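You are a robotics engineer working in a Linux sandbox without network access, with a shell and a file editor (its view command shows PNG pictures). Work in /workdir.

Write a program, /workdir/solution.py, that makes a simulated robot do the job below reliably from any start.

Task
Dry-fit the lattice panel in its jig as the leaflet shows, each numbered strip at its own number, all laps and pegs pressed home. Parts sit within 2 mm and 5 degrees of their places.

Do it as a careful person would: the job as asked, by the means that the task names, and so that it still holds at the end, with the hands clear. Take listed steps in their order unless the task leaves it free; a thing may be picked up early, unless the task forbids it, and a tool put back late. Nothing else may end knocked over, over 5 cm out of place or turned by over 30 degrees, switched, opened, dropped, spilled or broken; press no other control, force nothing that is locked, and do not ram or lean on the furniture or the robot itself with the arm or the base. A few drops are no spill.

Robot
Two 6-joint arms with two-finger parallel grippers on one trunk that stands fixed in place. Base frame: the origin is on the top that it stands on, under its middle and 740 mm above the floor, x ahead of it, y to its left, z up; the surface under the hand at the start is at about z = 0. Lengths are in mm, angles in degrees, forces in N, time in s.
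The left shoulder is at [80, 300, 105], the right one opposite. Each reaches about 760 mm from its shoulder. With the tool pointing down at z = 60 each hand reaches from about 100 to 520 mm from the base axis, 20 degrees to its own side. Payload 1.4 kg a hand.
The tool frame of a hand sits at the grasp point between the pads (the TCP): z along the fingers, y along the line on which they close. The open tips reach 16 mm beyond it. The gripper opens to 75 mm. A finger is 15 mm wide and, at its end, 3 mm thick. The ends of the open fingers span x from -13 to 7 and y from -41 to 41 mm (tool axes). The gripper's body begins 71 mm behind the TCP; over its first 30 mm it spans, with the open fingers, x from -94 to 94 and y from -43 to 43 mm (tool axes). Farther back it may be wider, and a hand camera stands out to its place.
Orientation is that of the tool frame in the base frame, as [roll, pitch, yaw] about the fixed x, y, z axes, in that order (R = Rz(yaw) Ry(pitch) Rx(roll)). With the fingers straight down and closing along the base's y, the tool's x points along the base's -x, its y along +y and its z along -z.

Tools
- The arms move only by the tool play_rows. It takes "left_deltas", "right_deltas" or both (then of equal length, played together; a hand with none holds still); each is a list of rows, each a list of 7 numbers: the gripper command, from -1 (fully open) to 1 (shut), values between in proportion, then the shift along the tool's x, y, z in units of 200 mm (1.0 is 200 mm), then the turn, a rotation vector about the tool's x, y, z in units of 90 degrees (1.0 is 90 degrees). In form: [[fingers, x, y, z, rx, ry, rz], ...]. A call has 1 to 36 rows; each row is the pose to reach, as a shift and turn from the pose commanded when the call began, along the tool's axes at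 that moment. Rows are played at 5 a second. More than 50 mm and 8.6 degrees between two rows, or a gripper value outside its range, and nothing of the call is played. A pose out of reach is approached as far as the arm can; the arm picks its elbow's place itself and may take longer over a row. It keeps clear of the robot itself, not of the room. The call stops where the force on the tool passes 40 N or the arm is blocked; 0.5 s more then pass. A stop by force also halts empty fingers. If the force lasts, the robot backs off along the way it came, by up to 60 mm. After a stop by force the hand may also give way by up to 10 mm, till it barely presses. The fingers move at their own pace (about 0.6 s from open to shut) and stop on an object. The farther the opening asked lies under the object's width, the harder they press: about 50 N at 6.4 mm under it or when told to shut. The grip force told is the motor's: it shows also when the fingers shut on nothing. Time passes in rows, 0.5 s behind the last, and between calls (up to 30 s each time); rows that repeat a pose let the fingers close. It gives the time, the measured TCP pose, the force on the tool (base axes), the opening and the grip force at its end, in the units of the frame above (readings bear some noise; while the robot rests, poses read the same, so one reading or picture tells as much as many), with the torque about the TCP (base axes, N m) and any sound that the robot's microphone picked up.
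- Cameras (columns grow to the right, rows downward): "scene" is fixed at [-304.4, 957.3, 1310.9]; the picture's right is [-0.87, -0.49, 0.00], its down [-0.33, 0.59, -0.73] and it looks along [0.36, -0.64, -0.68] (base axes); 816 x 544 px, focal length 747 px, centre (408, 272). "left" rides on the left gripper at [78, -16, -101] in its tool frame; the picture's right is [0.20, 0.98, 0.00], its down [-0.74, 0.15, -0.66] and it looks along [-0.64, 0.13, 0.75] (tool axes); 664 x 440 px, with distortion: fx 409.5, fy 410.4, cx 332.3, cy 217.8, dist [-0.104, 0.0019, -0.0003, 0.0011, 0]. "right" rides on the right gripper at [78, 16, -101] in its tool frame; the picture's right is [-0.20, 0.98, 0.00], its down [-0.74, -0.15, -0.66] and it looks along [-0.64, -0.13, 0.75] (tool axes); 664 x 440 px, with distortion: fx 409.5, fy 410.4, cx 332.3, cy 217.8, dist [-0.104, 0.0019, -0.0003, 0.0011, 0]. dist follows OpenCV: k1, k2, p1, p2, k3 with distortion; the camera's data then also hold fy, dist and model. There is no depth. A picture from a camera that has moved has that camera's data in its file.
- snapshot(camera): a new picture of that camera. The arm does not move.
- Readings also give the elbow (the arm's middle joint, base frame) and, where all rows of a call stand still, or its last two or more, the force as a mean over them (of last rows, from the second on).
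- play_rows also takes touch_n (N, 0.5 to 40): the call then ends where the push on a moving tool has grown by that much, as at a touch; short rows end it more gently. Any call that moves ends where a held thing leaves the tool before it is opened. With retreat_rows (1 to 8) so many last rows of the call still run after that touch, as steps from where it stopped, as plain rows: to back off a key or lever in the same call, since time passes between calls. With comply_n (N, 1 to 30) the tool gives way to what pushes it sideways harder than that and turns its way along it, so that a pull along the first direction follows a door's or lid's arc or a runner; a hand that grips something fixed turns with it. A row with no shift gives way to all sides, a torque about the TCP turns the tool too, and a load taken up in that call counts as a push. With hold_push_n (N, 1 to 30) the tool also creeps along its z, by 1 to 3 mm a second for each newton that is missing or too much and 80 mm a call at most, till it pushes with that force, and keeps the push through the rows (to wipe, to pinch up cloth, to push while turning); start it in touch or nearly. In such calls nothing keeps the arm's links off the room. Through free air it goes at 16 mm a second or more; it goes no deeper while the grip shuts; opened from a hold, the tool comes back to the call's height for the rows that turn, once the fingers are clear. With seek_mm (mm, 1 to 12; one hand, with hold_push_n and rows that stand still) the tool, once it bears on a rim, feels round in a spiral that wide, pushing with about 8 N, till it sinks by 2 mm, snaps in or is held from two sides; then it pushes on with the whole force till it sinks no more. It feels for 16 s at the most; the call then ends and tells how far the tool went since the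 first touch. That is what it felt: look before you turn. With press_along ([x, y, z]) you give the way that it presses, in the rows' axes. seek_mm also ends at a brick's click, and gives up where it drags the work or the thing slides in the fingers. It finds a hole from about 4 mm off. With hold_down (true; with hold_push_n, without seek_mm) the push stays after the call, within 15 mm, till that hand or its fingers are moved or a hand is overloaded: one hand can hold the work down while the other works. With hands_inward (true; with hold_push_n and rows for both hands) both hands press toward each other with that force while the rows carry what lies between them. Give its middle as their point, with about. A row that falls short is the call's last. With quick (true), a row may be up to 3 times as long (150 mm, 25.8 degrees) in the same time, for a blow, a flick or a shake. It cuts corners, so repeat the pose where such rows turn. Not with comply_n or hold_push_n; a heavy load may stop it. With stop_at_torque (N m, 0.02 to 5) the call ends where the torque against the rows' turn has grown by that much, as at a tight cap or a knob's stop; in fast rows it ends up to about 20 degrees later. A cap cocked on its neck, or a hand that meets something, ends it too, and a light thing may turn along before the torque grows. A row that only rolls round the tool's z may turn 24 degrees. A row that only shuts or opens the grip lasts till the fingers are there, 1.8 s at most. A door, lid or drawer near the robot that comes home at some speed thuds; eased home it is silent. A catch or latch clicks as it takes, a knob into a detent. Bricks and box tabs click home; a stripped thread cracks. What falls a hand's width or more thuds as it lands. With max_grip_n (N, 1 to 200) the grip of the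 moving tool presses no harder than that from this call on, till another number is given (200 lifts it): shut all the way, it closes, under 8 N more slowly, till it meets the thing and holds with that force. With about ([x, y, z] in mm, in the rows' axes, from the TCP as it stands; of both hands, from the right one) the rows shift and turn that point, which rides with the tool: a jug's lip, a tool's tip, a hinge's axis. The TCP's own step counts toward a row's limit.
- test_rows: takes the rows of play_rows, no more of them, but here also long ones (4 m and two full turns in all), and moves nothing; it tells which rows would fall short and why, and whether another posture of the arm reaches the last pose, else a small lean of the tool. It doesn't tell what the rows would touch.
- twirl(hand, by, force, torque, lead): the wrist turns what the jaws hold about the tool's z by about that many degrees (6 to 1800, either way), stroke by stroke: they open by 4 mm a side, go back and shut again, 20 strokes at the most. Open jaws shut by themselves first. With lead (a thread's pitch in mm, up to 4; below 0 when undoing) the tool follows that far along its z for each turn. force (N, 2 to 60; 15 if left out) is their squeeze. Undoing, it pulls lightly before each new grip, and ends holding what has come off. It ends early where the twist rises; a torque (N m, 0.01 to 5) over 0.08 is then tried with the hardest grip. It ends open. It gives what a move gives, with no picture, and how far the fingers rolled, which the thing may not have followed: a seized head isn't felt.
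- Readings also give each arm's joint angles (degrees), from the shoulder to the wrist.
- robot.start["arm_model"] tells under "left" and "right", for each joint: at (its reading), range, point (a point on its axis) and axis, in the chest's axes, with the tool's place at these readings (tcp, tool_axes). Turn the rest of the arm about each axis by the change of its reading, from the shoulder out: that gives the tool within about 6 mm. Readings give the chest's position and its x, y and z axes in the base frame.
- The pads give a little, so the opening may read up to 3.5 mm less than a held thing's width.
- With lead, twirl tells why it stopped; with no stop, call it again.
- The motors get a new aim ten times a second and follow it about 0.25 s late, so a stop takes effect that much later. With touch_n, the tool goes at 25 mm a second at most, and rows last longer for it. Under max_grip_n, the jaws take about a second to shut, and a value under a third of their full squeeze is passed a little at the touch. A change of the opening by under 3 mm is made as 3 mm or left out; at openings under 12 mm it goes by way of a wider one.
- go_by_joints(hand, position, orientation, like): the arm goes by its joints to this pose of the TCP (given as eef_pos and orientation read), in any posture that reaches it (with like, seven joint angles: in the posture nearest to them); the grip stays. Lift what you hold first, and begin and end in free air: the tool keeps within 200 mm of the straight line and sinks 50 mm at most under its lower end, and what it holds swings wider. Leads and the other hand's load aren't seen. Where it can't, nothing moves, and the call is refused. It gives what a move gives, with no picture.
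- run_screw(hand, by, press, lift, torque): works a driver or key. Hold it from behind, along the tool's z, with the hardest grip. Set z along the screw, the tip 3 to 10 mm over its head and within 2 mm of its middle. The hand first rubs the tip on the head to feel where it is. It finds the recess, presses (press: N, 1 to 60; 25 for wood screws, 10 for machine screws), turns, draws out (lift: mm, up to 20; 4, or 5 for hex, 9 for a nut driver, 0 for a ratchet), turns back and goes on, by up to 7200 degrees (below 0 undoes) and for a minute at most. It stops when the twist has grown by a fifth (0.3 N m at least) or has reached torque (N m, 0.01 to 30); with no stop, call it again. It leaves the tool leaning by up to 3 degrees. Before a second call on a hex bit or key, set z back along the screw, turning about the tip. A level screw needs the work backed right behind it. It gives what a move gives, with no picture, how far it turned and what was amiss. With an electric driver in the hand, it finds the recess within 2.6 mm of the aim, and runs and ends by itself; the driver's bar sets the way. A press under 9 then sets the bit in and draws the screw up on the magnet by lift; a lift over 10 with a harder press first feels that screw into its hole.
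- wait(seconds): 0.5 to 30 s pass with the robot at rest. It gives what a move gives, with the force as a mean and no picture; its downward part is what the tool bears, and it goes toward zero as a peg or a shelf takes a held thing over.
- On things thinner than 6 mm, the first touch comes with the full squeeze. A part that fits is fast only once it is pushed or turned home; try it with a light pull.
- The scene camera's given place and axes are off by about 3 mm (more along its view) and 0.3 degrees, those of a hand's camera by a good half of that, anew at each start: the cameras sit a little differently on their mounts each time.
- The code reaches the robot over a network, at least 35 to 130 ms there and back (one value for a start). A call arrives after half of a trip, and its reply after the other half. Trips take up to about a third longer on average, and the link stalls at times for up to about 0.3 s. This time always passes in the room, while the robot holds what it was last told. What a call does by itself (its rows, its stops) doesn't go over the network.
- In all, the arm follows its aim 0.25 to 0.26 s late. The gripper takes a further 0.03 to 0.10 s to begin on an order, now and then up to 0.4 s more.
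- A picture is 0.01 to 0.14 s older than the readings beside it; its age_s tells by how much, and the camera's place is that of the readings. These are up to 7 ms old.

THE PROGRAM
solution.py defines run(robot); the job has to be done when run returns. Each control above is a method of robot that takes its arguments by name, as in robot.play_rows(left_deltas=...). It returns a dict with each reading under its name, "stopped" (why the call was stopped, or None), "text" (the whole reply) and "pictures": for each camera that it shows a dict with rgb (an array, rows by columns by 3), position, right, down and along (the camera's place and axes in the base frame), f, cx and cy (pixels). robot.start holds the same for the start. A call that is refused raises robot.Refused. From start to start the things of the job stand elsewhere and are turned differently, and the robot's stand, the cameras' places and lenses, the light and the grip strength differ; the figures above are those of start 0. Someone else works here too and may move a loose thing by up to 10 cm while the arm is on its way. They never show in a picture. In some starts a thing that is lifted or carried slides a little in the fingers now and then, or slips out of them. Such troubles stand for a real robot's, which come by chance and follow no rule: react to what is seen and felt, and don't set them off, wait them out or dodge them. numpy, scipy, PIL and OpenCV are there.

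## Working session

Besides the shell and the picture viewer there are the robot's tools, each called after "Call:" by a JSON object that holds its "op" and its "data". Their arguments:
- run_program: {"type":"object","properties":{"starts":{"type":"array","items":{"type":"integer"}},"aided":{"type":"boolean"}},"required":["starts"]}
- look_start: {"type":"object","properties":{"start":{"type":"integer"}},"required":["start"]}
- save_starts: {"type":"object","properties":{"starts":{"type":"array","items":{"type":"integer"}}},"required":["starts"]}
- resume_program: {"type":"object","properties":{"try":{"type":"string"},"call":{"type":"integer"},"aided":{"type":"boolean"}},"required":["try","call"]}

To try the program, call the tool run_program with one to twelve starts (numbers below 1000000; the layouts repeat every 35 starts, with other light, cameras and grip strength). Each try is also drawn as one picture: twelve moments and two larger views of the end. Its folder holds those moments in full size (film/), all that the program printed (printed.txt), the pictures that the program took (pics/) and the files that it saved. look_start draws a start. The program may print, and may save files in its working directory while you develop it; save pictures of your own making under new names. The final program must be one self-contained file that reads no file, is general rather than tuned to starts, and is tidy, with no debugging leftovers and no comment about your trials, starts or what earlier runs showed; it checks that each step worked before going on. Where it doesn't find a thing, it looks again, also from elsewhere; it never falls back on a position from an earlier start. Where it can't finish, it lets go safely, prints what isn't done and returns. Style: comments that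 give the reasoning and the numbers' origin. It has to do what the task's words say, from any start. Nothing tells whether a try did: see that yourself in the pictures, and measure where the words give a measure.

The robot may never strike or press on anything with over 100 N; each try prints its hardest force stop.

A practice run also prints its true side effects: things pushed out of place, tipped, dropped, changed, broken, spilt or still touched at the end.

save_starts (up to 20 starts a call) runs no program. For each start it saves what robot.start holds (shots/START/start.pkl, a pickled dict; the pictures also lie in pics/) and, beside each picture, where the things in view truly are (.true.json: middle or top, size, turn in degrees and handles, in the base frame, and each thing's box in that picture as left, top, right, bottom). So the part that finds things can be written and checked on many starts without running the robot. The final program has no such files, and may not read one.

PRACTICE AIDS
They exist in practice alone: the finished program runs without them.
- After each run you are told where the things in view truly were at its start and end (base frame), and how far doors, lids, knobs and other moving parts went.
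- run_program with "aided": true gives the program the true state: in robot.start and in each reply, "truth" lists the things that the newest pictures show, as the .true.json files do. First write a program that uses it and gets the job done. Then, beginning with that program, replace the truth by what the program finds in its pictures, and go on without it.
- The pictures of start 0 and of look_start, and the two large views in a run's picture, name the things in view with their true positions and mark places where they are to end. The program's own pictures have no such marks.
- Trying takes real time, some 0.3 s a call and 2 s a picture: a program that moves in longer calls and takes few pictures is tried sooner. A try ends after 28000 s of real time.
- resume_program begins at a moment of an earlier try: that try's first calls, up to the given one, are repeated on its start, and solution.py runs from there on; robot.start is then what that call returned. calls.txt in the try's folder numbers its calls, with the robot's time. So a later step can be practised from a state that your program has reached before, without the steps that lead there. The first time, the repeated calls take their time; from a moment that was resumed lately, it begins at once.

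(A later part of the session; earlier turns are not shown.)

```bash
cd /workdir && wc -l src/*.py && cat src/g_workshop.py
```

```text
    85 src/a_geometry.py
   260 src/b_things.py
   233 src/c_vision.py
   404 src/d_arm.py
   369 src/e_finding.py
   180 src/f_planning.py
   367 src/g_workshop.py
   319 src/h_handling.py
   411 src/j_job.py
  2628 total
# ------------------------------------------------------------------------------------------------
# What is known about the bench, and how the arms look at it
# ------------------------------------------------------------------------------------------------

class Part:
    """One piece of the kit, and what is known about it."""

    def __init__(self, kind):
        self.kind = kind            # as it stands or lies now
        self.pose = None            # on the bench, in a rack or in the jig; None if held or lost
        self.fitted = False
        self.tallies = np.zeros(7)  # summed evidence for the numbers 1 to 7

    @property
    def thing(self):
        return self.kind.shape, self.pose

    @property
    def loose(self):
        return self.pose is not None and not self.fitted

    @property
    def number(self):
        """The number on a cross strip, once it has been read beyond doubt."""
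        second, best = np.sort(self.tallies)[-2:]
        return int(self.tallies.argmax()) + 1 if best > .8 and best - second > .05 else None


class Workshop:
    """Keeps track of the parts, and moves the arms about to look at them."""

    CELL = 12

    def __init__(self, robot):
        self.robot = robot
        self.arms = [Arm(robot, side) for side in SIDES]
        self.parts = [Part(kind) for kind in KINDS for _ in range(kind.count)]
        self.base = None   # the base frame's pose in the world
        self.views = {}    # each camera's last picture
        self.setbacks = 0  # since the last part went in
        self.astray = []   # the kinds of which a part has gone astray, and so may have toppled
        self.unseen = list(STOCK)  # slots that are taken to be full until they have been seen
        # How much each cell of the bench is worth a look, and how often it has had one in vain.
        x0, x1, y0, y1 = BENCH_AREA
        cells = np.array(list(itertools.product(range(x0 + 20, x1 - 20, self.CELL),
                                                range(y0 + 20, y1 - 20, self.CELL), [12])))
        self.cells = cells[heights_of([LEAFLET], cells) < 1]
        self.interest = np.ones(len(self.cells))
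        self.puzzled = np.zeros(len(self.cells))

    # ---- the model ----

    def things(self, without=None):
        return FIXTURE + [LEAFLET] + [part.thing for part in self.parts
                                      if part.pose is not None and part is not without]

    def body(self):
        """The robot's mast, and the plates that the arms are screwed to."""
        blocks = [capsule((0, 0, 0), (0, 0, 32), 49), capsule((0, 0, 32), (0, 0, 85), 35),
                  capsule((0, 0, 90), (-155, 0, 550), 25),
                  capsule((-155, 0, 550), (-110, 0, 690), 80)]
        blocks += [block((24, 96), (y - 100, y + 100), (0, 1)) for y in (-300, 300)]
        return [(self.base @ frame, half, radius) for frame, half, radius in blocks]

    def blocks(self, without=None):
        """Obstacles other than the arms."""
        return self.body() + blocks_of(self.things(without) + [ROOM])

    def taken(self, T):
        return any(part.pose is not None and norm(part.pose[:3, 3] - T[:3, 3]) < 12
                   for part in self.parts)

    def other(self, arm):
        return self.arms[1 - self.arms.index(arm)]

    def space(self, arm, without=None, q=None, low=0):
        """The obstacles for an arm, with the other one parked or in the posture q."""
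        other = self.other(arm)
        q = self.parking(other) if q is None else q
        frames = [other.calibration.root @ T for T in links(other.calibration.true_joints(q))]
        balls = {0: [(0, 0, -90, 40), (0, 0, -45, 40), (20, 0, 0, 42)], **LINK_BALLS,
                 5: hand_balls(other.side, other.opening)[-22:]}
        # The robot refuses to bring one arm much closer than 25 mm to the other.
        limbs = [(frames[k] @ pose(ball[:3]), np.zeros(3), ball[3] + 25)
                 for k in balls for ball in balls[k]]
        limbs.append((frames[5] @ shift(-10, 0, -10), np.array([16, 45, 26]), 15))
        if other.load:
            part, seat = other.load
            limbs += [(frames[5] @ seat @ T, half, 5) for T, half, _ in part.kind.shape.blocks]
        return Space(arm, self.blocks(without) + limbs + [floor_at(low)])

    def missing(self, kind=None):
        held = [arm.load[0] for arm in self.arms if arm.load]
        return [part for part in self.parts
                if part.pose is None and part not in held and kind in (None, part.kind)]

    def wonder(self, points, radius, worth):
        """Makes the cells near some points worth a look."""
        points = points[::len(points) // 200 + 1]
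        near = norm(self.cells[:, None, :2] - points[:, :2], axis=2).min(1) < radius
        self.interest[near] = np.maximum(self.interest[near], worth * .4 ** self.puzzled[near])
        return near

    def lose(self, part):
        """A part isn't where it was; someone may have moved it by up to 10 cm."""
        self.wonder(apply(part.pose, part.kind.shape.corners), 110, 30)
        part.__init__(part.kind.upright)
        self.astray.append(part.kind)

    # ---- moving about ----

    @staticmethod
    def parking(arm):
        return PARKED * (SIDES[arm.side], 1, 1, 1, 1, 1.)

    def travel(self, arm, goal, opening=None, alone=True):
        """Takes an arm to a posture, keeping clear of everything; the other arm parks first."""
        other = self.other(arm)
        if alone and np.abs(other.plan - self.parking(other)).max() > 1:
            self.travel(other, self.parking(other), alone=False)
        if arm.adrift:
            arm.anchor()
        opening = arm.opening if opening is None or arm.load else opening
        load = arm.load and (arm.load[0].kind, arm.load[1])
        width = arm.gap if load else max(opening, arm.opening)
        # Until an arm is calibrated, its fingertips may be 25 mm from where they are read.
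        margins = (16, 9) if len(arm.calibration.sightings) > 1 else (45, 30)
        space = self.space(arm, q=other.q, low=FENCE + 2)  # a part may have been put anywhere
        way = next(filter(None, (space.route(goal, width, load, m) for m in margins)), None)
        if way is None:
            raise Trouble(f'no free way for the {arm.side} arm')
        arm.opening = opening
        arm.sweep(way)
        arm.anchor()  # over many calls, the commanded pose can creep away by millimetres

    def look_at(self, points, arms=None, distances=(230, 330), variety=0., merit=from_above):
        """Takes a picture from where a free hand sees the points best."""
        options = []
        for arm in arms or [arm for arm in self.arms if not arm.load]:
            q, worth = viewpoints(arm, self.views[arm.side], points, distances, 12, merit)
            worth *= 1 - np.abs(q - arm.plan).max(1, initial=0) / 1500
            for seen, *_ in arm.calibration.sightings[-5:]:
                worth *= 1 - variety * np.exp(-(norm(q - seen, axis=1) / 70) ** 2)
            best = np.argsort(-worth)[:60]
            margin = 25 if len(arm.calibration.sightings) > 1 else 55
            if len(best):
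                free = self.space(arm).clearance(q[best], 12) > margin
                options += [(worth[k], arm, q[k]) for k in best[free][:3]]
        for _, arm, q in sorted(options, key=lambda option: -option[0]):
            try:
                self.travel(arm, q, 12)
            except Trouble:
                continue
            return self.look(arm)
        raise Trouble('no place to look from')

    # ---- looking ----

    def look(self, arm):
        """A picture from a hand. Whatever shows of the jig in it also calibrates that arm."""
        view = View(self.robot.snapshot(camera=arm.side)['pictures'][arm.side])
        view.grey, self.views[arm.side] = self.views[arm.side].grey, view
        calibration = arm.calibration
        arm.q = joints(inv(arm.root) @ view.told @ inv(MOUNTS[arm.side]))
        hand = [(gripper_shape(arm.gap), pose())]
        if arm.load:
            hand.append((arm.load[0].kind.shape, arm.load[1]))

        def aim(camera):
            view.camera = camera
            view.hand = [(shape, camera @ inv(calibration.mount) @ T) for shape, T in hand]

        camera, doubt = calibration.expect(arm.q, arm.heading)
        aim(camera)
        known = [part for part in self.parts if part.pose is not None]
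        landmarks = FIXTURE + [part.thing for part in known if part.fitted]
        others = [LEAFLET] + [part.thing for part in known if not part.fitted] + view.hand
        if len(calibration.sightings) < 2:
            others += STOCK
        else:
            doubt = 4 * doubt
        fit = Fit(view, landmarks, others, camera, doubt)
        view.anchored = fit.share > .45 and fit.count > (50 if calibration.sightings else 200)
        if view.anchored:
            aim(camera @ inv(twist(fit.x)))
            calibration.learn(arm.q, arm.heading, view.camera, fit.information)
        return view

    def recheck(self, view, part):
        """Measures a part anew. If it isn't about where it was, it is lost; says which."""
        survey, kind = Survey(view, self.things(part)), part.kind
        along = .02 if kind is LONG else 2  # from close above, a long strip is the same all along
        spread = (along, 2, 2, 4, 1, 1) if tilted(part.pose) else (along, 2, 1, .2, .2, 1)
        found = survey.match(kind, part.pose, spread)
        # Notches repeat, so a part that has been moved along itself still fits quite well.
        guesses = [(kind, part.pose @ shift(k * PITCH)) for k in range(-3, 4)
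                   if kind.length > 4 * PITCH]
        if found is None or any(
                score > 1.05 * found[0] + 6 and kind.apart(T, found[1]) > 20
                for score, _, T in survey.ranked(guesses, spread, survey.evidence())):
            self.lose(part)
            return False
        part.pose = found[1]
        return True

    def identify(self, survey, patch, pale):
        """Enters the part that a patch of wood is, if that is clear; says whether it was."""
        stances = [kind for kind in STANCES if (kind.upright is PEG) == pale
                   and (kind in KINDS or kind.upright in self.astray)]
        # Toppled or tilted, a part has to fit better to be believed.
        found = [(score * (1 - .1 * (kind not in KINDS) - .1 * tilted(T)), kind, T)
                 for score, kind, T in survey.explanations(patch, stances, pale)]
        score, kind, T = max(found, key=lambda each: each[0], default=(0, None, None))
        if score < (5 if pale else 20):
            return False
        rivals = [(other, U) for each, other, U in found if each > .92 * score - (2 if pale else 4)
                  and (other is not kind or kind.apart(T, U) > 12)]
        if rivals or not survey.shows_well(kind, T):
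            for other, U in rivals + [(kind, T)]:
                self.wonder(apply(U, other.shape.corners), 20, 100)
            return False
        for part in self.parts if not self.missing(kind.upright) else []:
            if part.kind.upright is kind.upright and part.loose \
                    and norm(part.pose[:3, 3] - T[:3, 3]) < 120:
                self.lose(part)  # it may be the one that was moved here
        for part in self.missing(kind.upright)[:1]:
            slots = [slot for slot in SLOTS.get(kind, []) if kind.apart(slot, T) < 6]
            part.kind, part.pose = kind, (slots + [T])[0]
            return True
        return False

    def take_stock(self, view):
        """Updates all that is known about the loose parts from a hand's picture."""
        def surveyed():
            return Survey(view, self.things() + self.unseen)

        survey = surveyed()
        around = grown(np.any([p for p in survey.strays() if survey.area[p].sum() > 400], 0)
                       & survey.on_bench, 3)
        for part in self.parts:
            if part.loose and survey.shows_well(part.kind, part.pose):
                silhouette = survey.silhouette(part.kind, part.pose)
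                if survey.coloured(part.kind, silhouette) < .3:
                    self.lose(part)
                elif (silhouette & around).any() and part.kind in (STILE, RAIL):
                    self.recheck(view, part)
        for kind, slots in SLOTS.items():
            spread = (.3 if kind is PEG else 1.2, .4, .4, .3, .3, .3)
            for slot in slots:
                if self.missing(kind) and not self.taken(slot) and survey.shows_well(kind, slot):
                    unseen = [thing for thing in self.unseen if thing[1] is not slot]
                    closer = Survey(view, self.things() + unseen)
                    if closer.match(kind, slot, spread):
                        self.missing(kind)[0].pose, self.unseen = slot, unseen
                    elif closer.coloured(kind, closer.silhouette(kind, slot)) < .3:
                        self.unseen = unseen
        # Pegs are pale, and are only sought outside their block once it has been seen.
        survey, strays = surveyed(), []
        presumed = sum(shape is PEG.shape for shape, _ in self.unseen)
        for pale in (False, True)[:1 + (len(self.missing(PEG)) > presumed)]:
            while any(self.identify(survey, patch, pale) for patch in survey.strays(pale)[:4]):
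                survey = surveyed()
            strays += survey.strays(pale)
        for part in self.parts:
            if part.kind is CROSS and part.loose:
                self.read_number(view, part)

        xy, depth = view.project(self.cells)
        seen = view.inside(xy, 15) & (depth < 500) & (view.camera[2, 3] > .45 * depth)
        seen[seen] = cast(view.camera, view.hand + [LEAFLET], xy[seen])[0] > depth[seen] - 5
        self.interest[seen] *= .02
        for patch in strays:
            self.puzzled[self.wonder(view.on_plane(survey.rays[patch], 12), 45, 100)] += 1

    def read_number(self, view, part):
        scores = tally_scores(view, part.pose, self.things(part) + view.hand)
        if scores is not None and scores.max() > part.tallies.max():
            part.tallies = scores

    def read_numbers(self):
        """Looks closer at the cross strips whose numbers are in doubt."""
        strips = [part for part in self.parts if part.kind is CROSS and part.pose is not None]
        for _ in range(10):
            numbers = [part.number for part in strips]
            doubtful = [part for part in strips if not part.fitted
                        and (part.number is None or numbers.count(part.number) > 1)]
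            if not doubtful:
                return
            for part in doubtful:
                part.tallies = np.zeros(7)
            bars = [(x, 0, CROSS.height) for x in (-16, 0, 16)]
            points = np.vstack([apply(part.pose, bars) for part in doubtful])
            self.take_stock(self.look_at(points, distances=(150, 230), variety=.5))
            strips = [part for part in strips if part.pose is not None]

    def scan_scene(self):
        """Notes where the scene camera, too coarse to tell parts apart, shows unexplained wood."""
        view = View(self.robot.snapshot(camera='scene')['pictures']['scene'])
        view.camera, view.grey = self.views['scene'].camera, self.views['scene'].grey
        survey = Survey(view, self.things())
        for patch in survey.strays():
            self.wonder(view.on_plane(survey.rays[patch], 9), 25, 100)

    def search(self, wanted):
        """Looks about until the wanted parts are found, or it seems no use."""
        for attempt in range(36):
            kinds = [part.kind for part in wanted if part.pose is None]
            if not kinds:
                return
            if attempt % 12 == 6:
                self.scan_scene()
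            if attempt == 18:
                self.astray, self.unseen = self.astray + kinds, []
            slots = [slot[:3, 3] for kind in kinds for slot in SLOTS.get(kind, [])
                     if not self.taken(slot)]
            if slots and attempt % 6 == 3:
                points = np.array(slots) + (0, 0, 20)
            else:
                self.interest = np.maximum(self.interest, .01)
                chosen = RANDOM.choice(len(self.cells), 400, p=self.interest / self.interest.sum())
                points = self.cells[chosen]
                self.interest[chosen] *= .7  # some can't be seen from anywhere
            try:
                self.take_stock(self.look_at(points, variety=.4))
            except Trouble:
                continue

    def begin(self):
        """Finds the jig, and calibrates both arms on it."""
        self.views = {name: View(picture) for name, picture in self.robot.start['pictures'].items()}
        jig = find_jig(self.views['scene'])
        for arm in self.arms:  # up and back, which is safe wherever things stand
            arm.anchor()
            arm.sweep([raised(arm.plan, 80), self.parking(arm)])
        for swing in (0, 40, -40):  # the left arm may stand between the scene camera and the jig
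            if swing:
                self.arms[0].sweep([PARKED + (swing, 0, 0, 0, 0, 0.)])
            view = View(self.robot.snapshot(camera='scene')['pictures']['scene'])
            found = find_jig(view)
            if found is not None:
                jig, self.views['scene'] = found, view
                break
        if jig is None:
            raise Trouble('the jig was not found')
        self.base = inv(jig)
        for arm in self.arms:
            arm.calibration = Calibration(self.base @ arm.root, MOUNTS[arm.side])
        self.scan_scene()
        self.wonder(np.array(PEG_SLOTS)[:, :3, 3], 25, 200)  # too pale to show in that picture
        for arm in self.arms:
            # The jig's half and the racks on this arm's side, from five different directions.
            ys = (-190, 50) if arm.side == 'right' else (50, 420)
            points = np.array(list(itertools.product(np.linspace(-110, 170, 8),
                                                     np.linspace(*ys, 8), [FENCE])))
            for _ in range(12):
                view = self.look_at(points, arms=[arm], distances=(200, 330), variety=.9)
                if len(arm.calibration.sightings) > 2:
                    self.take_stock(view)
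                if len(arm.calibration.sightings) == 5:
                    break
            else:
                raise Trouble(f'the {arm.side} camera does not make out the jig')
        # The arms now know better than the scene camera where the robot stands.
        misses = [(arm.calibration.root - self.base @ arm.root)[:3, 3] for arm in self.arms]
        self.base = pose(np.mean(misses, 0) * (1, 1, 0)) @ self.base
```

```bash
cd /workdir && cat src/e_finding.py
```

```text
# ------------------------------------------------------------------------------------------------
# Finding the jig and the parts in a picture
# ------------------------------------------------------------------------------------------------

RED = .18          # halfway between the redness of the parts and that of everything else
STOCK = [(kind.shape, slot) for kind, slots in SLOTS.items() for slot in slots]


def grown(mask, pixels):
    return cv2.dilate(mask.astype('u1'), np.ones((2 * pixels + 1,) * 2)) > 0


def find_jig(view):
    """The jig's pose in the base frame from a scene picture, or None."""
    cell, half = 5, 100  # a plan of the bench in cells of 5 mm, and the template's half size
    xs, ys = np.arange(-700, 1200, cell), np.arange(-1100, 1100, cell)
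    plan = np.stack(np.broadcast_arrays(xs[:, None], ys, FLOOR), -1)
    xy = view.project(plan)[0]
    seen = view.inside(xy)
    # Most of what lies before the robot is bare bench.
    before = seen & (np.abs(plan[..., 0] - 250) < 300) & (np.abs(plan[..., 1]) < 450)
    view.grey = np.median(view.sample(view.hue, xy)[before], 0)
    yellow = (view.sample(view.yellowness(), xy).clip(0, .35) * seen).astype('f4')
    cells = np.stack(np.meshgrid(*[np.arange(-half, half + 1)] * 2, indexing='ij'), -1)
    above = shift(z=1e5) @ turn(X, 180)
    material = cast(above, FIXTURE, cells.reshape(-1, 2) * (1, -1) * cell / 1e5)[1]
    template = np.select([material == PINE, material == PLY], [1, .45]).reshape(cells.shape[:2])
    template = (template - cv2.GaussianBlur(template, (0, 0), 6)).astype('f4')
    found = []
    for yaw in range(0, 360, 3):
        turned = cv2.warpAffine(template, cv2.getRotationMatrix2D((half, half), yaw, 1),
                                template.shape)
        _, score, _, (j, i) = cv2.minMaxLoc(cv2.matchTemplate(yellow, turned, cv2.TM_CCORR))
        found.append((score, xs[i + half], ys[j + half], yaw))
    _, x, y, yaw = max(found)
    jig = shift(x, y) @ turn(Z, yaw)
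    view.camera = inv(jig) @ view.told
    fit = Fit(view, FIXTURE, STOCK + [LEAFLET], pose(), variances(5, 5, 2, .2, .2, 1.5))
    if fit.share < .25:
        return None
    view.camera = inv(fit.move) @ view.camera
    return jig @ fit.move


def middle(kind, T):
    return T @ shift(z=kind.height / 2)


def tilted(T):
    return T[2, 2] < np.cos(np.radians(1))


class Survey:
    """A picture compared with the model at every second pixel."""

    STEP = 2

    def __init__(self, view, things):
        self.view, self.ground, self.things = view, things, things + view.hand
        self.rays = view.grid(self.STEP)
        depth, material, _, _ = cast(view.camera, self.things, self.rays.reshape(-1, 2))
        self.depth, self.material = (a.reshape(self.rays.shape[:2]) for a in (depth, material))
        self.points = apply(view.camera, np.dstack([self.rays * self.depth[..., None], self.depth]))
        self.area = (self.depth * self.STEP / view.f) ** 2  # of a pixel, in square mm
        x0, x1, y0, y1 = BENCH_AREA
        self.on_bench = ((self.points[..., :2] > (x0, y0))
                         & (self.points[..., :2] < (x1, y1))).all(-1)
        bare = self.on_bench & (self.material == BENCH)
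        if view.hand and bare.mean() > .04:
            view.grey = np.median(view.hue[::self.STEP, ::self.STEP][bare], 0)
        self.red, yellow, light = (a[::self.STEP, ::self.STEP] for a in (
            view.redness(), view.yellowness(), view.ycc[..., 0]))
        # Where the colour tells nothing new: on known pegs, the hand, the leaflet, in the dark.
        blind = grown(np.isin(self.material, (DOWEL, BLACK, PAPER)), 1) | (light < 15)
        self.mute = blind | grown(self.material == WOOD, 1)
        # 1 for red wood that the model doesn't explain, -2 where there plainly is none, else 0.
        self.evidence = np.where(self.red > RED, 1, -2).astype('f4') * ~self.mute
        # The same for pegs, from 1 to -1. Their hue lies between that of pine and of red wood.
        margin = np.min([self.red - .1, .21 - self.red, yellow - .12], 0)
        self.pale = (margin / .025).clip(-1, 1) * ~blind

    def strays(self, pale=False):
        """Masks of the patches of unexplained wood, red or pale, largest first."""
        wood = (((self.pale if pale else self.evidence) > 0) & self.on_bench).astype('u1')
        if pale:  # where red wood meets pine, the colours run into a thin pale line
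            wood = joined = cv2.morphologyEx(wood, cv2.MORPH_OPEN, np.ones((3, 3)))
        else:     # the white tallies and the dark notches would cut a strip into pieces
            size = int(9 * self.view.f / np.median(self.depth) / self.STEP) * 2 + 1
            joined = cv2.morphologyEx(wood, cv2.MORPH_CLOSE, np.ones((min(size, 9),) * 2))
        count, labels = cv2.connectedComponents(joined)
        labels *= wood
        areas = np.bincount(labels.ravel(), self.area.ravel(), count)
        return [labels == k for k in np.argsort(-areas) if k and areas[k] > (50 if pale else 120)]

    def silhouette(self, kind, T):
        """The pixels at which a part in that pose would show."""
        depth, _, _, which = cast(self.view.camera, [(kind.shape, T)], self.rays.reshape(-1, 2))
        return ((which == 0) & (depth < self.depth.ravel() + 1)).reshape(self.depth.shape)

    def rim(self, silhouette):
        """The pixels around a silhouette at which no wood is expected."""
        return grown(silhouette, 5) & ~grown(silhouette, 2) & ~self.mute

    def coloured(self, kind, silhouette):
        """How much of a silhouette has the part's colour."""
        level, rim = RED, self.rim(silhouette)
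        if kind.upright is PEG and rim.any():  # pale, but about 0.1 redder than what is around it
            level = np.median(self.red[rim]) + .05
        return (self.red[silhouette] > level).mean() if silhouette.any() else 0.

    def visible(self, points, border=6):
        """Which points are in view and not hidden, and their rows and columns."""
        xy, depth = self.view.project(points)
        spots = (self.view.pixel(xy) / self.STEP).round().astype(int)[..., ::-1]
        index = tuple(np.moveaxis(spots.clip(0, np.array(self.depth.shape) - 1), -1, 0))
        return self.view.inside(xy, border) & (self.depth[index] > depth - 4), index

    def shows_well(self, kind, T):
        eye = self.view.camera[:3, 3] - middle(kind, T)[:3, 3]
        top = apply(T, [(x, 0, kind.height) for x in np.linspace(-.5, .5, 21) * kind.length])
        return self.visible(top)[0].mean() > .6 and norm(eye) < 420 and eye[2] > .45 * norm(eye)

    def match(self, kind, T, spread):
        """Fits a part near a pose: a score and the fitted pose, or None if it isn't there."""
        fit = Fit(self.view, [(kind.shape, T)], self.things, middle(kind, T), variances(*spread))
        T = fit.move @ T
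        # Where few edges are found, the colour has to be all the clearer. A peg is round and as
        # bright as its block, so it may show no edges at all.
        share, colour = (.2, .65) if kind.upright is PEG else (.4, .95)
        if kind.upright is not PEG and (fit.count < 20 or fit.share < .7 * share):
            return None
        if self.coloured(kind, self.silhouette(kind, T)) < (.6 if fit.share > share else colour):
            return None
        return (fit.share - .75 * share) * fit.count, T

    def directions(self, patch, z):
        """The three directions along which most of a patch's outline runs, seen from above."""
        outline = patch & grown(self.evidence < 0, 1)
        points = self.view.on_plane(self.rays[outline], z)
        across = apply(turn(Z, -np.arange(180)), points)[..., 1] / 2.5
        scores = np.array([(np.bincount((row - row.min(initial=0)).astype(int)) ** 2).sum()
                           for row in across])
        peaks = np.flatnonzero(scores == maximum_filter1d(scores, 13, mode='wrap'))
        return peaks[np.argsort(-scores[peaks])[:3]]

    def placements(self, kind, patch, frame):
        """Where along the axes of frame a part covers most of a patch, and little besides.

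        If its ends don't show there are several such poses.
        """
        size = np.array([kind.length, kind.width])
        points = self.view.on_plane(self.rays[patch][::5], frame[2, 3] + kind.height / 2)
        points = apply(inv(frame), points)[:, :2]
        low = np.minimum(points.min(0), points.max(0) - size) - 10
        xs, ys = map(np.arange, low, np.maximum(points.max(0), points.min(0) + size) + 10, (2, 2))
        plan = 0
        for z in (1, kind.height - 1):
            seen, index = self.visible(apply(frame, np.stack(
                np.broadcast_arrays(xs[:, None], ys, z), -1)), 0)
            plan = plan + self.evidence[index] * seen
        sums = cv2.matchTemplate(plan, np.ones((size / 2).round().astype(int), 'f4'), cv2.TM_CCORR)
        best = sums.max(1)
        rows = np.flatnonzero((best > best.max() - 3 * kind.width) & (best > 0))
        rows = rows[(rows - best.argmax()) % 6 == 0][:12]
        return [frame @ shift(*low + 2 * np.array([row, sums[row].argmax()]) + size / 2 - 1)
                for row in rows]

    def settled(self, kind, T):
        """The pose in which a part that shows at T would rest on what is under it."""
        xs = np.linspace(-.49, .49, 24) * kind.length
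        under = list(itertools.product(xs, np.array([-.3, 0, .3]) * kind.width, [0]))
        eye = self.view.camera[:3, 3]
        for _ in range(2):
            heights = heights_of(self.ground, apply(T, under)).reshape(24, 3).max(1)
            # It lies on two points, one to either side of its middle.
            slopes = (heights[12:] - heights[:12, None]) / (xs[12:] - xs[:12, None])
            levels = heights[12:] - slopes * xs[12:]
            ray = middle(kind, T)[:3, 3] - eye
            T = pose(ray * (levels.max() - T[2, 3]) / ray[2]) @ T
        return T @ turn(Y, -np.degrees(np.arctan(slopes.flat[levels.argmax()])))

    def ranked(self, guesses, spread):
        """Fits the guesses (kind, pose) that cover most wood; gives score, kind, pose of each."""
        covers = np.array([(self.evidence * self.area)[self.silhouette(*guess)].sum()
                           for guess in guesses])
        found = []
        for k in np.argsort(-covers)[:24]:
            kind, T = guesses[k]
            for flip in kind.flips if covers[k] > .6 * covers.max() else ():
                result = self.match(kind, T @ turn(Z, flip), spread)
                found += [(result[0], kind, result[1])] if result else []
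        return found

    def explanations(self, patch, stances):
        """The parts that a red patch might be: score, kind and pose of each."""
        guesses = []
        levels = np.unique(np.percentile(self.points[grown(patch, 6), 2], (20, 95)).round())
        for z in levels:
            for yaw in self.directions(patch, z + 8):
                frame = turn(Z, yaw) @ shift(z=z)
                guesses += [(kind, self.settled(kind, T)) for kind in stances
                            for T in self.placements(kind, patch, frame)]
        # On the bench it lies level; on or beside something it may be tilted.
        return self.ranked(guesses, (4, 3, .5, .3, .3, 1.5)) + (
            self.ranked(guesses, (4, 3, 2.5, 8, 1.5, 1.5)) if len(levels) > 1 else [])

    def outlined(self, middles, axes):
        """For pegs that lie so: how well the pale colour fills their outlines and ends there."""
        sights = unit(self.view.camera[:3, 3] - middles)
        sides = unit(np.cross(axes, sights))
        along, angles = np.r_[-12:13:6, [14.5] * 2], np.radians([90] * 5 + [25, -25])
        outward = np.c_[np.cos(angles), np.sin(angles)] @ np.stack([np.cross(sights, sides),
                                                                    sides], 1)
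        score = 0
        for half, radius in itertools.product((-1, 1), (1.5, 3.3, 4.8)):
            seen, index = self.visible(
                middles[:, None] + half * (along[:, None] * axes[:, None] + radius * outward), 0)
            score += (self.pale[index] * seen).mean(1) * (.15 if radius < 4 else -.2)
        return score


def find_peg(surveys, middles):
    """How a dropped peg lies near one of some points: kind, pose, and each survey's score up to 1.

    It rolls until something stops it, and may end up leaning, so it is sought in any direction.
    """
    ground = Space(None, blocks_of(surveys[-1].ground) + [floor_at(0)])
    axes = RANDOM.normal(0, (1, 1, .5), middles.shape)
    for scale in (0, 3, 2.5, 2, 1.5, 1, .5, .3):
        count = 25 if scale else 1
        middles = RANDOM.normal(middles.repeat(count, 0), scale)
        axes = unit(RANDOM.normal(axes.repeat(count, 0), scale / 12))
        points = np.vstack(middles + np.linspace(-14, 14, 7)[:, None, None] * axes)
        gaps, below = (ground.distance(points - (0, 0, sunk)).reshape(7, -1) + sunk - 4
                       for sunk in (0, 3))
        # It can't be inside anything, and something has to bear it: both halves, unless it stands.
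        borne, other = np.sort([below[:4].min(0), below[3:].min(0)], 0).clip(0, 4) ** 2
        odd = gaps.min(0).clip(max=0) ** 2 + borne + other * (1 - axes[:, 2] ** 2) / 2
        scores = np.array([survey.outlined(middles, axes) for survey in surveys])
        best = np.argsort(odd / 50 - scores.sum(0))[:120]
        middles, axes, scores = middles[best], axes[best], scores[:, best[0]]
    x, y, z = unit(axes[:30].T @ axes[:30] @ axes[0])
    T = pose(middles[:30].mean(0))
    if abs(z) > .9:
        return PEG, up(T, -PEG.height / 2), scores
    yaw, pitch = np.degrees([np.arctan2(y, x), -np.arcsin(z)])
    return LYING_PEG, T @ turn(Z, yaw) @ turn(Y, pitch) @ shift(z=-LYING_PEG.height / 2), scores


def tally_scores(view, T, others):
    """How well 1 to 7 white bars fit the top of a cross strip; None if it doesn't show well."""
    along = np.arange(-14, 14.1, .25)
    points = apply(T, np.stack(np.broadcast_arrays(along, [[-1.5], [0], [1.5]], CROSS.height), -1))
    xy, depth = view.project(points)
    hidden = cast(view.camera, others, xy.reshape(-1, 2))[0] < depth.ravel() - 1
    pixels = norm(view.pixel(xy[1, -1]) - view.pixel(xy[1, 0])) / 28  # per mm along the strip
    steep = view.camera[2, 3] - points[1, 56, 2] > .5 * norm(view.camera[:3, 3] - points[1, 56])
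    if hidden.any() or not view.inside(xy).all() or pixels * TALLY < 4 or not steep:
        return None
    profile = view.sample(view.rgb, xy)[..., 2].mean(0)  # white stands out most in blue
    scores = []
    for number in NUMBER_Y:
        bars = TALLY * (np.arange(number) - (number - 1) / 2)
        # The strip may be a millimetre off along itself; two would turn a bar into a gap.
        trials = [np.exp(-(along[:, None] - bars - slip) ** 2 / (2 * .8 ** 2)).sum(1)
                  for slip in np.arange(-1, 1.1, .25)]
        scores.append(max(np.corrcoef(profile, trial)[0, 1] for trial in trials))
    return np.array(scores)


def from_above(sights):
    """How well wood shows along these directions to the camera, from 0 to 1."""
    return ((sights[..., 2] - .4) / .4).clip(0, 1)


class Gauge:
    """Gathers from several pictures how a fitted part sits, as a twist from its place T."""

    merit = staticmethod(from_above)

    def __init__(self, kind, T):
        half = kind.length / 2
        self.kind, self.T, self.prior = kind, T, variances(.4, .4, 3, .3, 170 / half, .15)
        self.points = apply(T, [(x * half, 0, kind.height) for x in (-.9, 0, .9)])
        # How a twist lifts the two ends, which is all that matters of it.
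        self.ends = self.levers = np.array([(0, 0, 1, 0, np.radians(x), 0) for x in (half, -half)])
        self.information, self.pull = np.zeros((6, 6)), np.zeros(6)

    def covariance(self):
        return np.linalg.inv(self.information + np.linalg.inv(self.prior))

    def doubt(self):
        return np.sqrt(np.trace(self.levers @ self.covariance() @ self.levers.T))

    def add(self, view, others):
        fit = Fit(view, [(self.kind.shape, self.T)], others, self.T, self.prior)
        if fit.share > .45 and fit.count >= 12:
            self.information += fit.information
            self.pull += (fit.information + np.linalg.inv(self.prior)) @ fit.x

    def result(self):
        return self.covariance() @ self.pull


class PegGauge(Gauge):
    """The same for a peg, which may also lean in its hole. That is told to about a degree.

    Its round sides may be brighter or darker than what is behind them, so any step counts.
    """

    # Where each point of the outline is sought: so far aside, and so far up as the camera sees it.
    SOUGHT = np.arange(-5, 5, .2), np.arange(-5, 15, .2)

    def __init__(self, kind, T):
        super().__init__(kind, T)
        self.pivot = T[:3, 3] + (0, 0, 8)  # it leans about the hole's middle
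        self.prior, self.levers = variances(.4, .4, 8, 3, 3, .01), np.diag([0, 0, 1, .6, .6, 0])
        self.sides, self.looks = np.zeros((0, 3)), []

    def merit(self, sights):
        """Best from 40 degrees up, and at right angles to the earlier looks."""
        alike = 1 - (sights @ self.sides.T) ** 2 / (1.001 - sights[..., 2:] ** 2)
        return np.exp(-((sights[..., 2] - .64) / .25) ** 2) * (1 - .8 * alike.max(-1, initial=0))

    def add(self, view, others):
        sight = view.camera[:3, 3] - self.points[1]
        distance, sight = norm(sight), sight / norm(sight)
        side = np.cross((0, 0, 1), sight) / norm(sight[:2])
        axes = np.array([side, np.cross(sight, side)])
        # Both sides, as far as they show clear of the hole's dark rim, and the top, whose edge is
        # rounded by 1.5 mm.
        zs = np.arange(24, 8 + 3 * sight[2] / norm(sight[:2]), -2)
        angles = np.radians(np.r_[0 * zs, 15:180:15, 0 * zs + 180])
        across = np.c_[np.cos(angles), np.sin(angles)] @ axes
        points = np.c_[2.5 * across[:, :2] / norm(across[:, :2], axis=1, keepdims=True),
                       np.r_[zs, np.full(11, 25.5), zs]] + 1.5 * across
        xy, depth = view.project(self.pivot + points)
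        if distance > 330 or len(zs) < 4 or not view.inside(xy, 8).all() \
                or (cast(view.camera, others, xy)[0] < depth).any():
            return
        spots = self.pivot + points[:, None] + list(itertools.product(*self.SOUGHT)) @ axes
        soft, pixel = cv2.GaussianBlur(view.ycc, (0, 0), .6), distance / view.f

        def change(ways):
            a, b = (view.sample(soft, view.project(spots + t * ways[:, None])[0])
                    for t in (-pixel, pixel))
            return norm((a - b) * (1, 1.5, 1.5), axis=2) / (a + b + 20)[..., 0]

        steps = (change(across) - change(np.cross(across, sight))).clip(0)
        slopes = [np.c_[way, np.radians(np.cross(points, way))]
                  for way in np.broadcast_arrays(across, *axes)]
        self.looks.append((steps / (steps + .08), slopes[1:]))  # so that faint steps count too
        self.sides = np.vstack([self.sides, side])
        self.information += slopes[0].T @ slopes[0] / (1.2 * pixel) ** 2

    def result(self):
        """Draws twists, each time closer around those that lay most of the outline on steps."""
        best = np.zeros((200, 6))
        for scale in (1, .2, .1, .05, .02):
            twists = best.repeat(100, 0)
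            twists += scale * RANDOM.multivariate_normal(np.zeros(6), self.prior, len(twists))
            scores = -.5 * (twists ** 2 / self.prior.diagonal()).sum(1)
            for steps, slopes in self.looks:
                aside, upward = (np.searchsorted(ticks[:-1] + .1, twists @ J.T)
                                 for ticks, J in zip(self.SOUGHT, slopes))
                scores += steps[np.arange(len(steps)), aside * len(self.SOUGHT[1]) + upward].sum(1)
            best = twists[np.argsort(-scores)[:20]]
        return best.mean(0)
```

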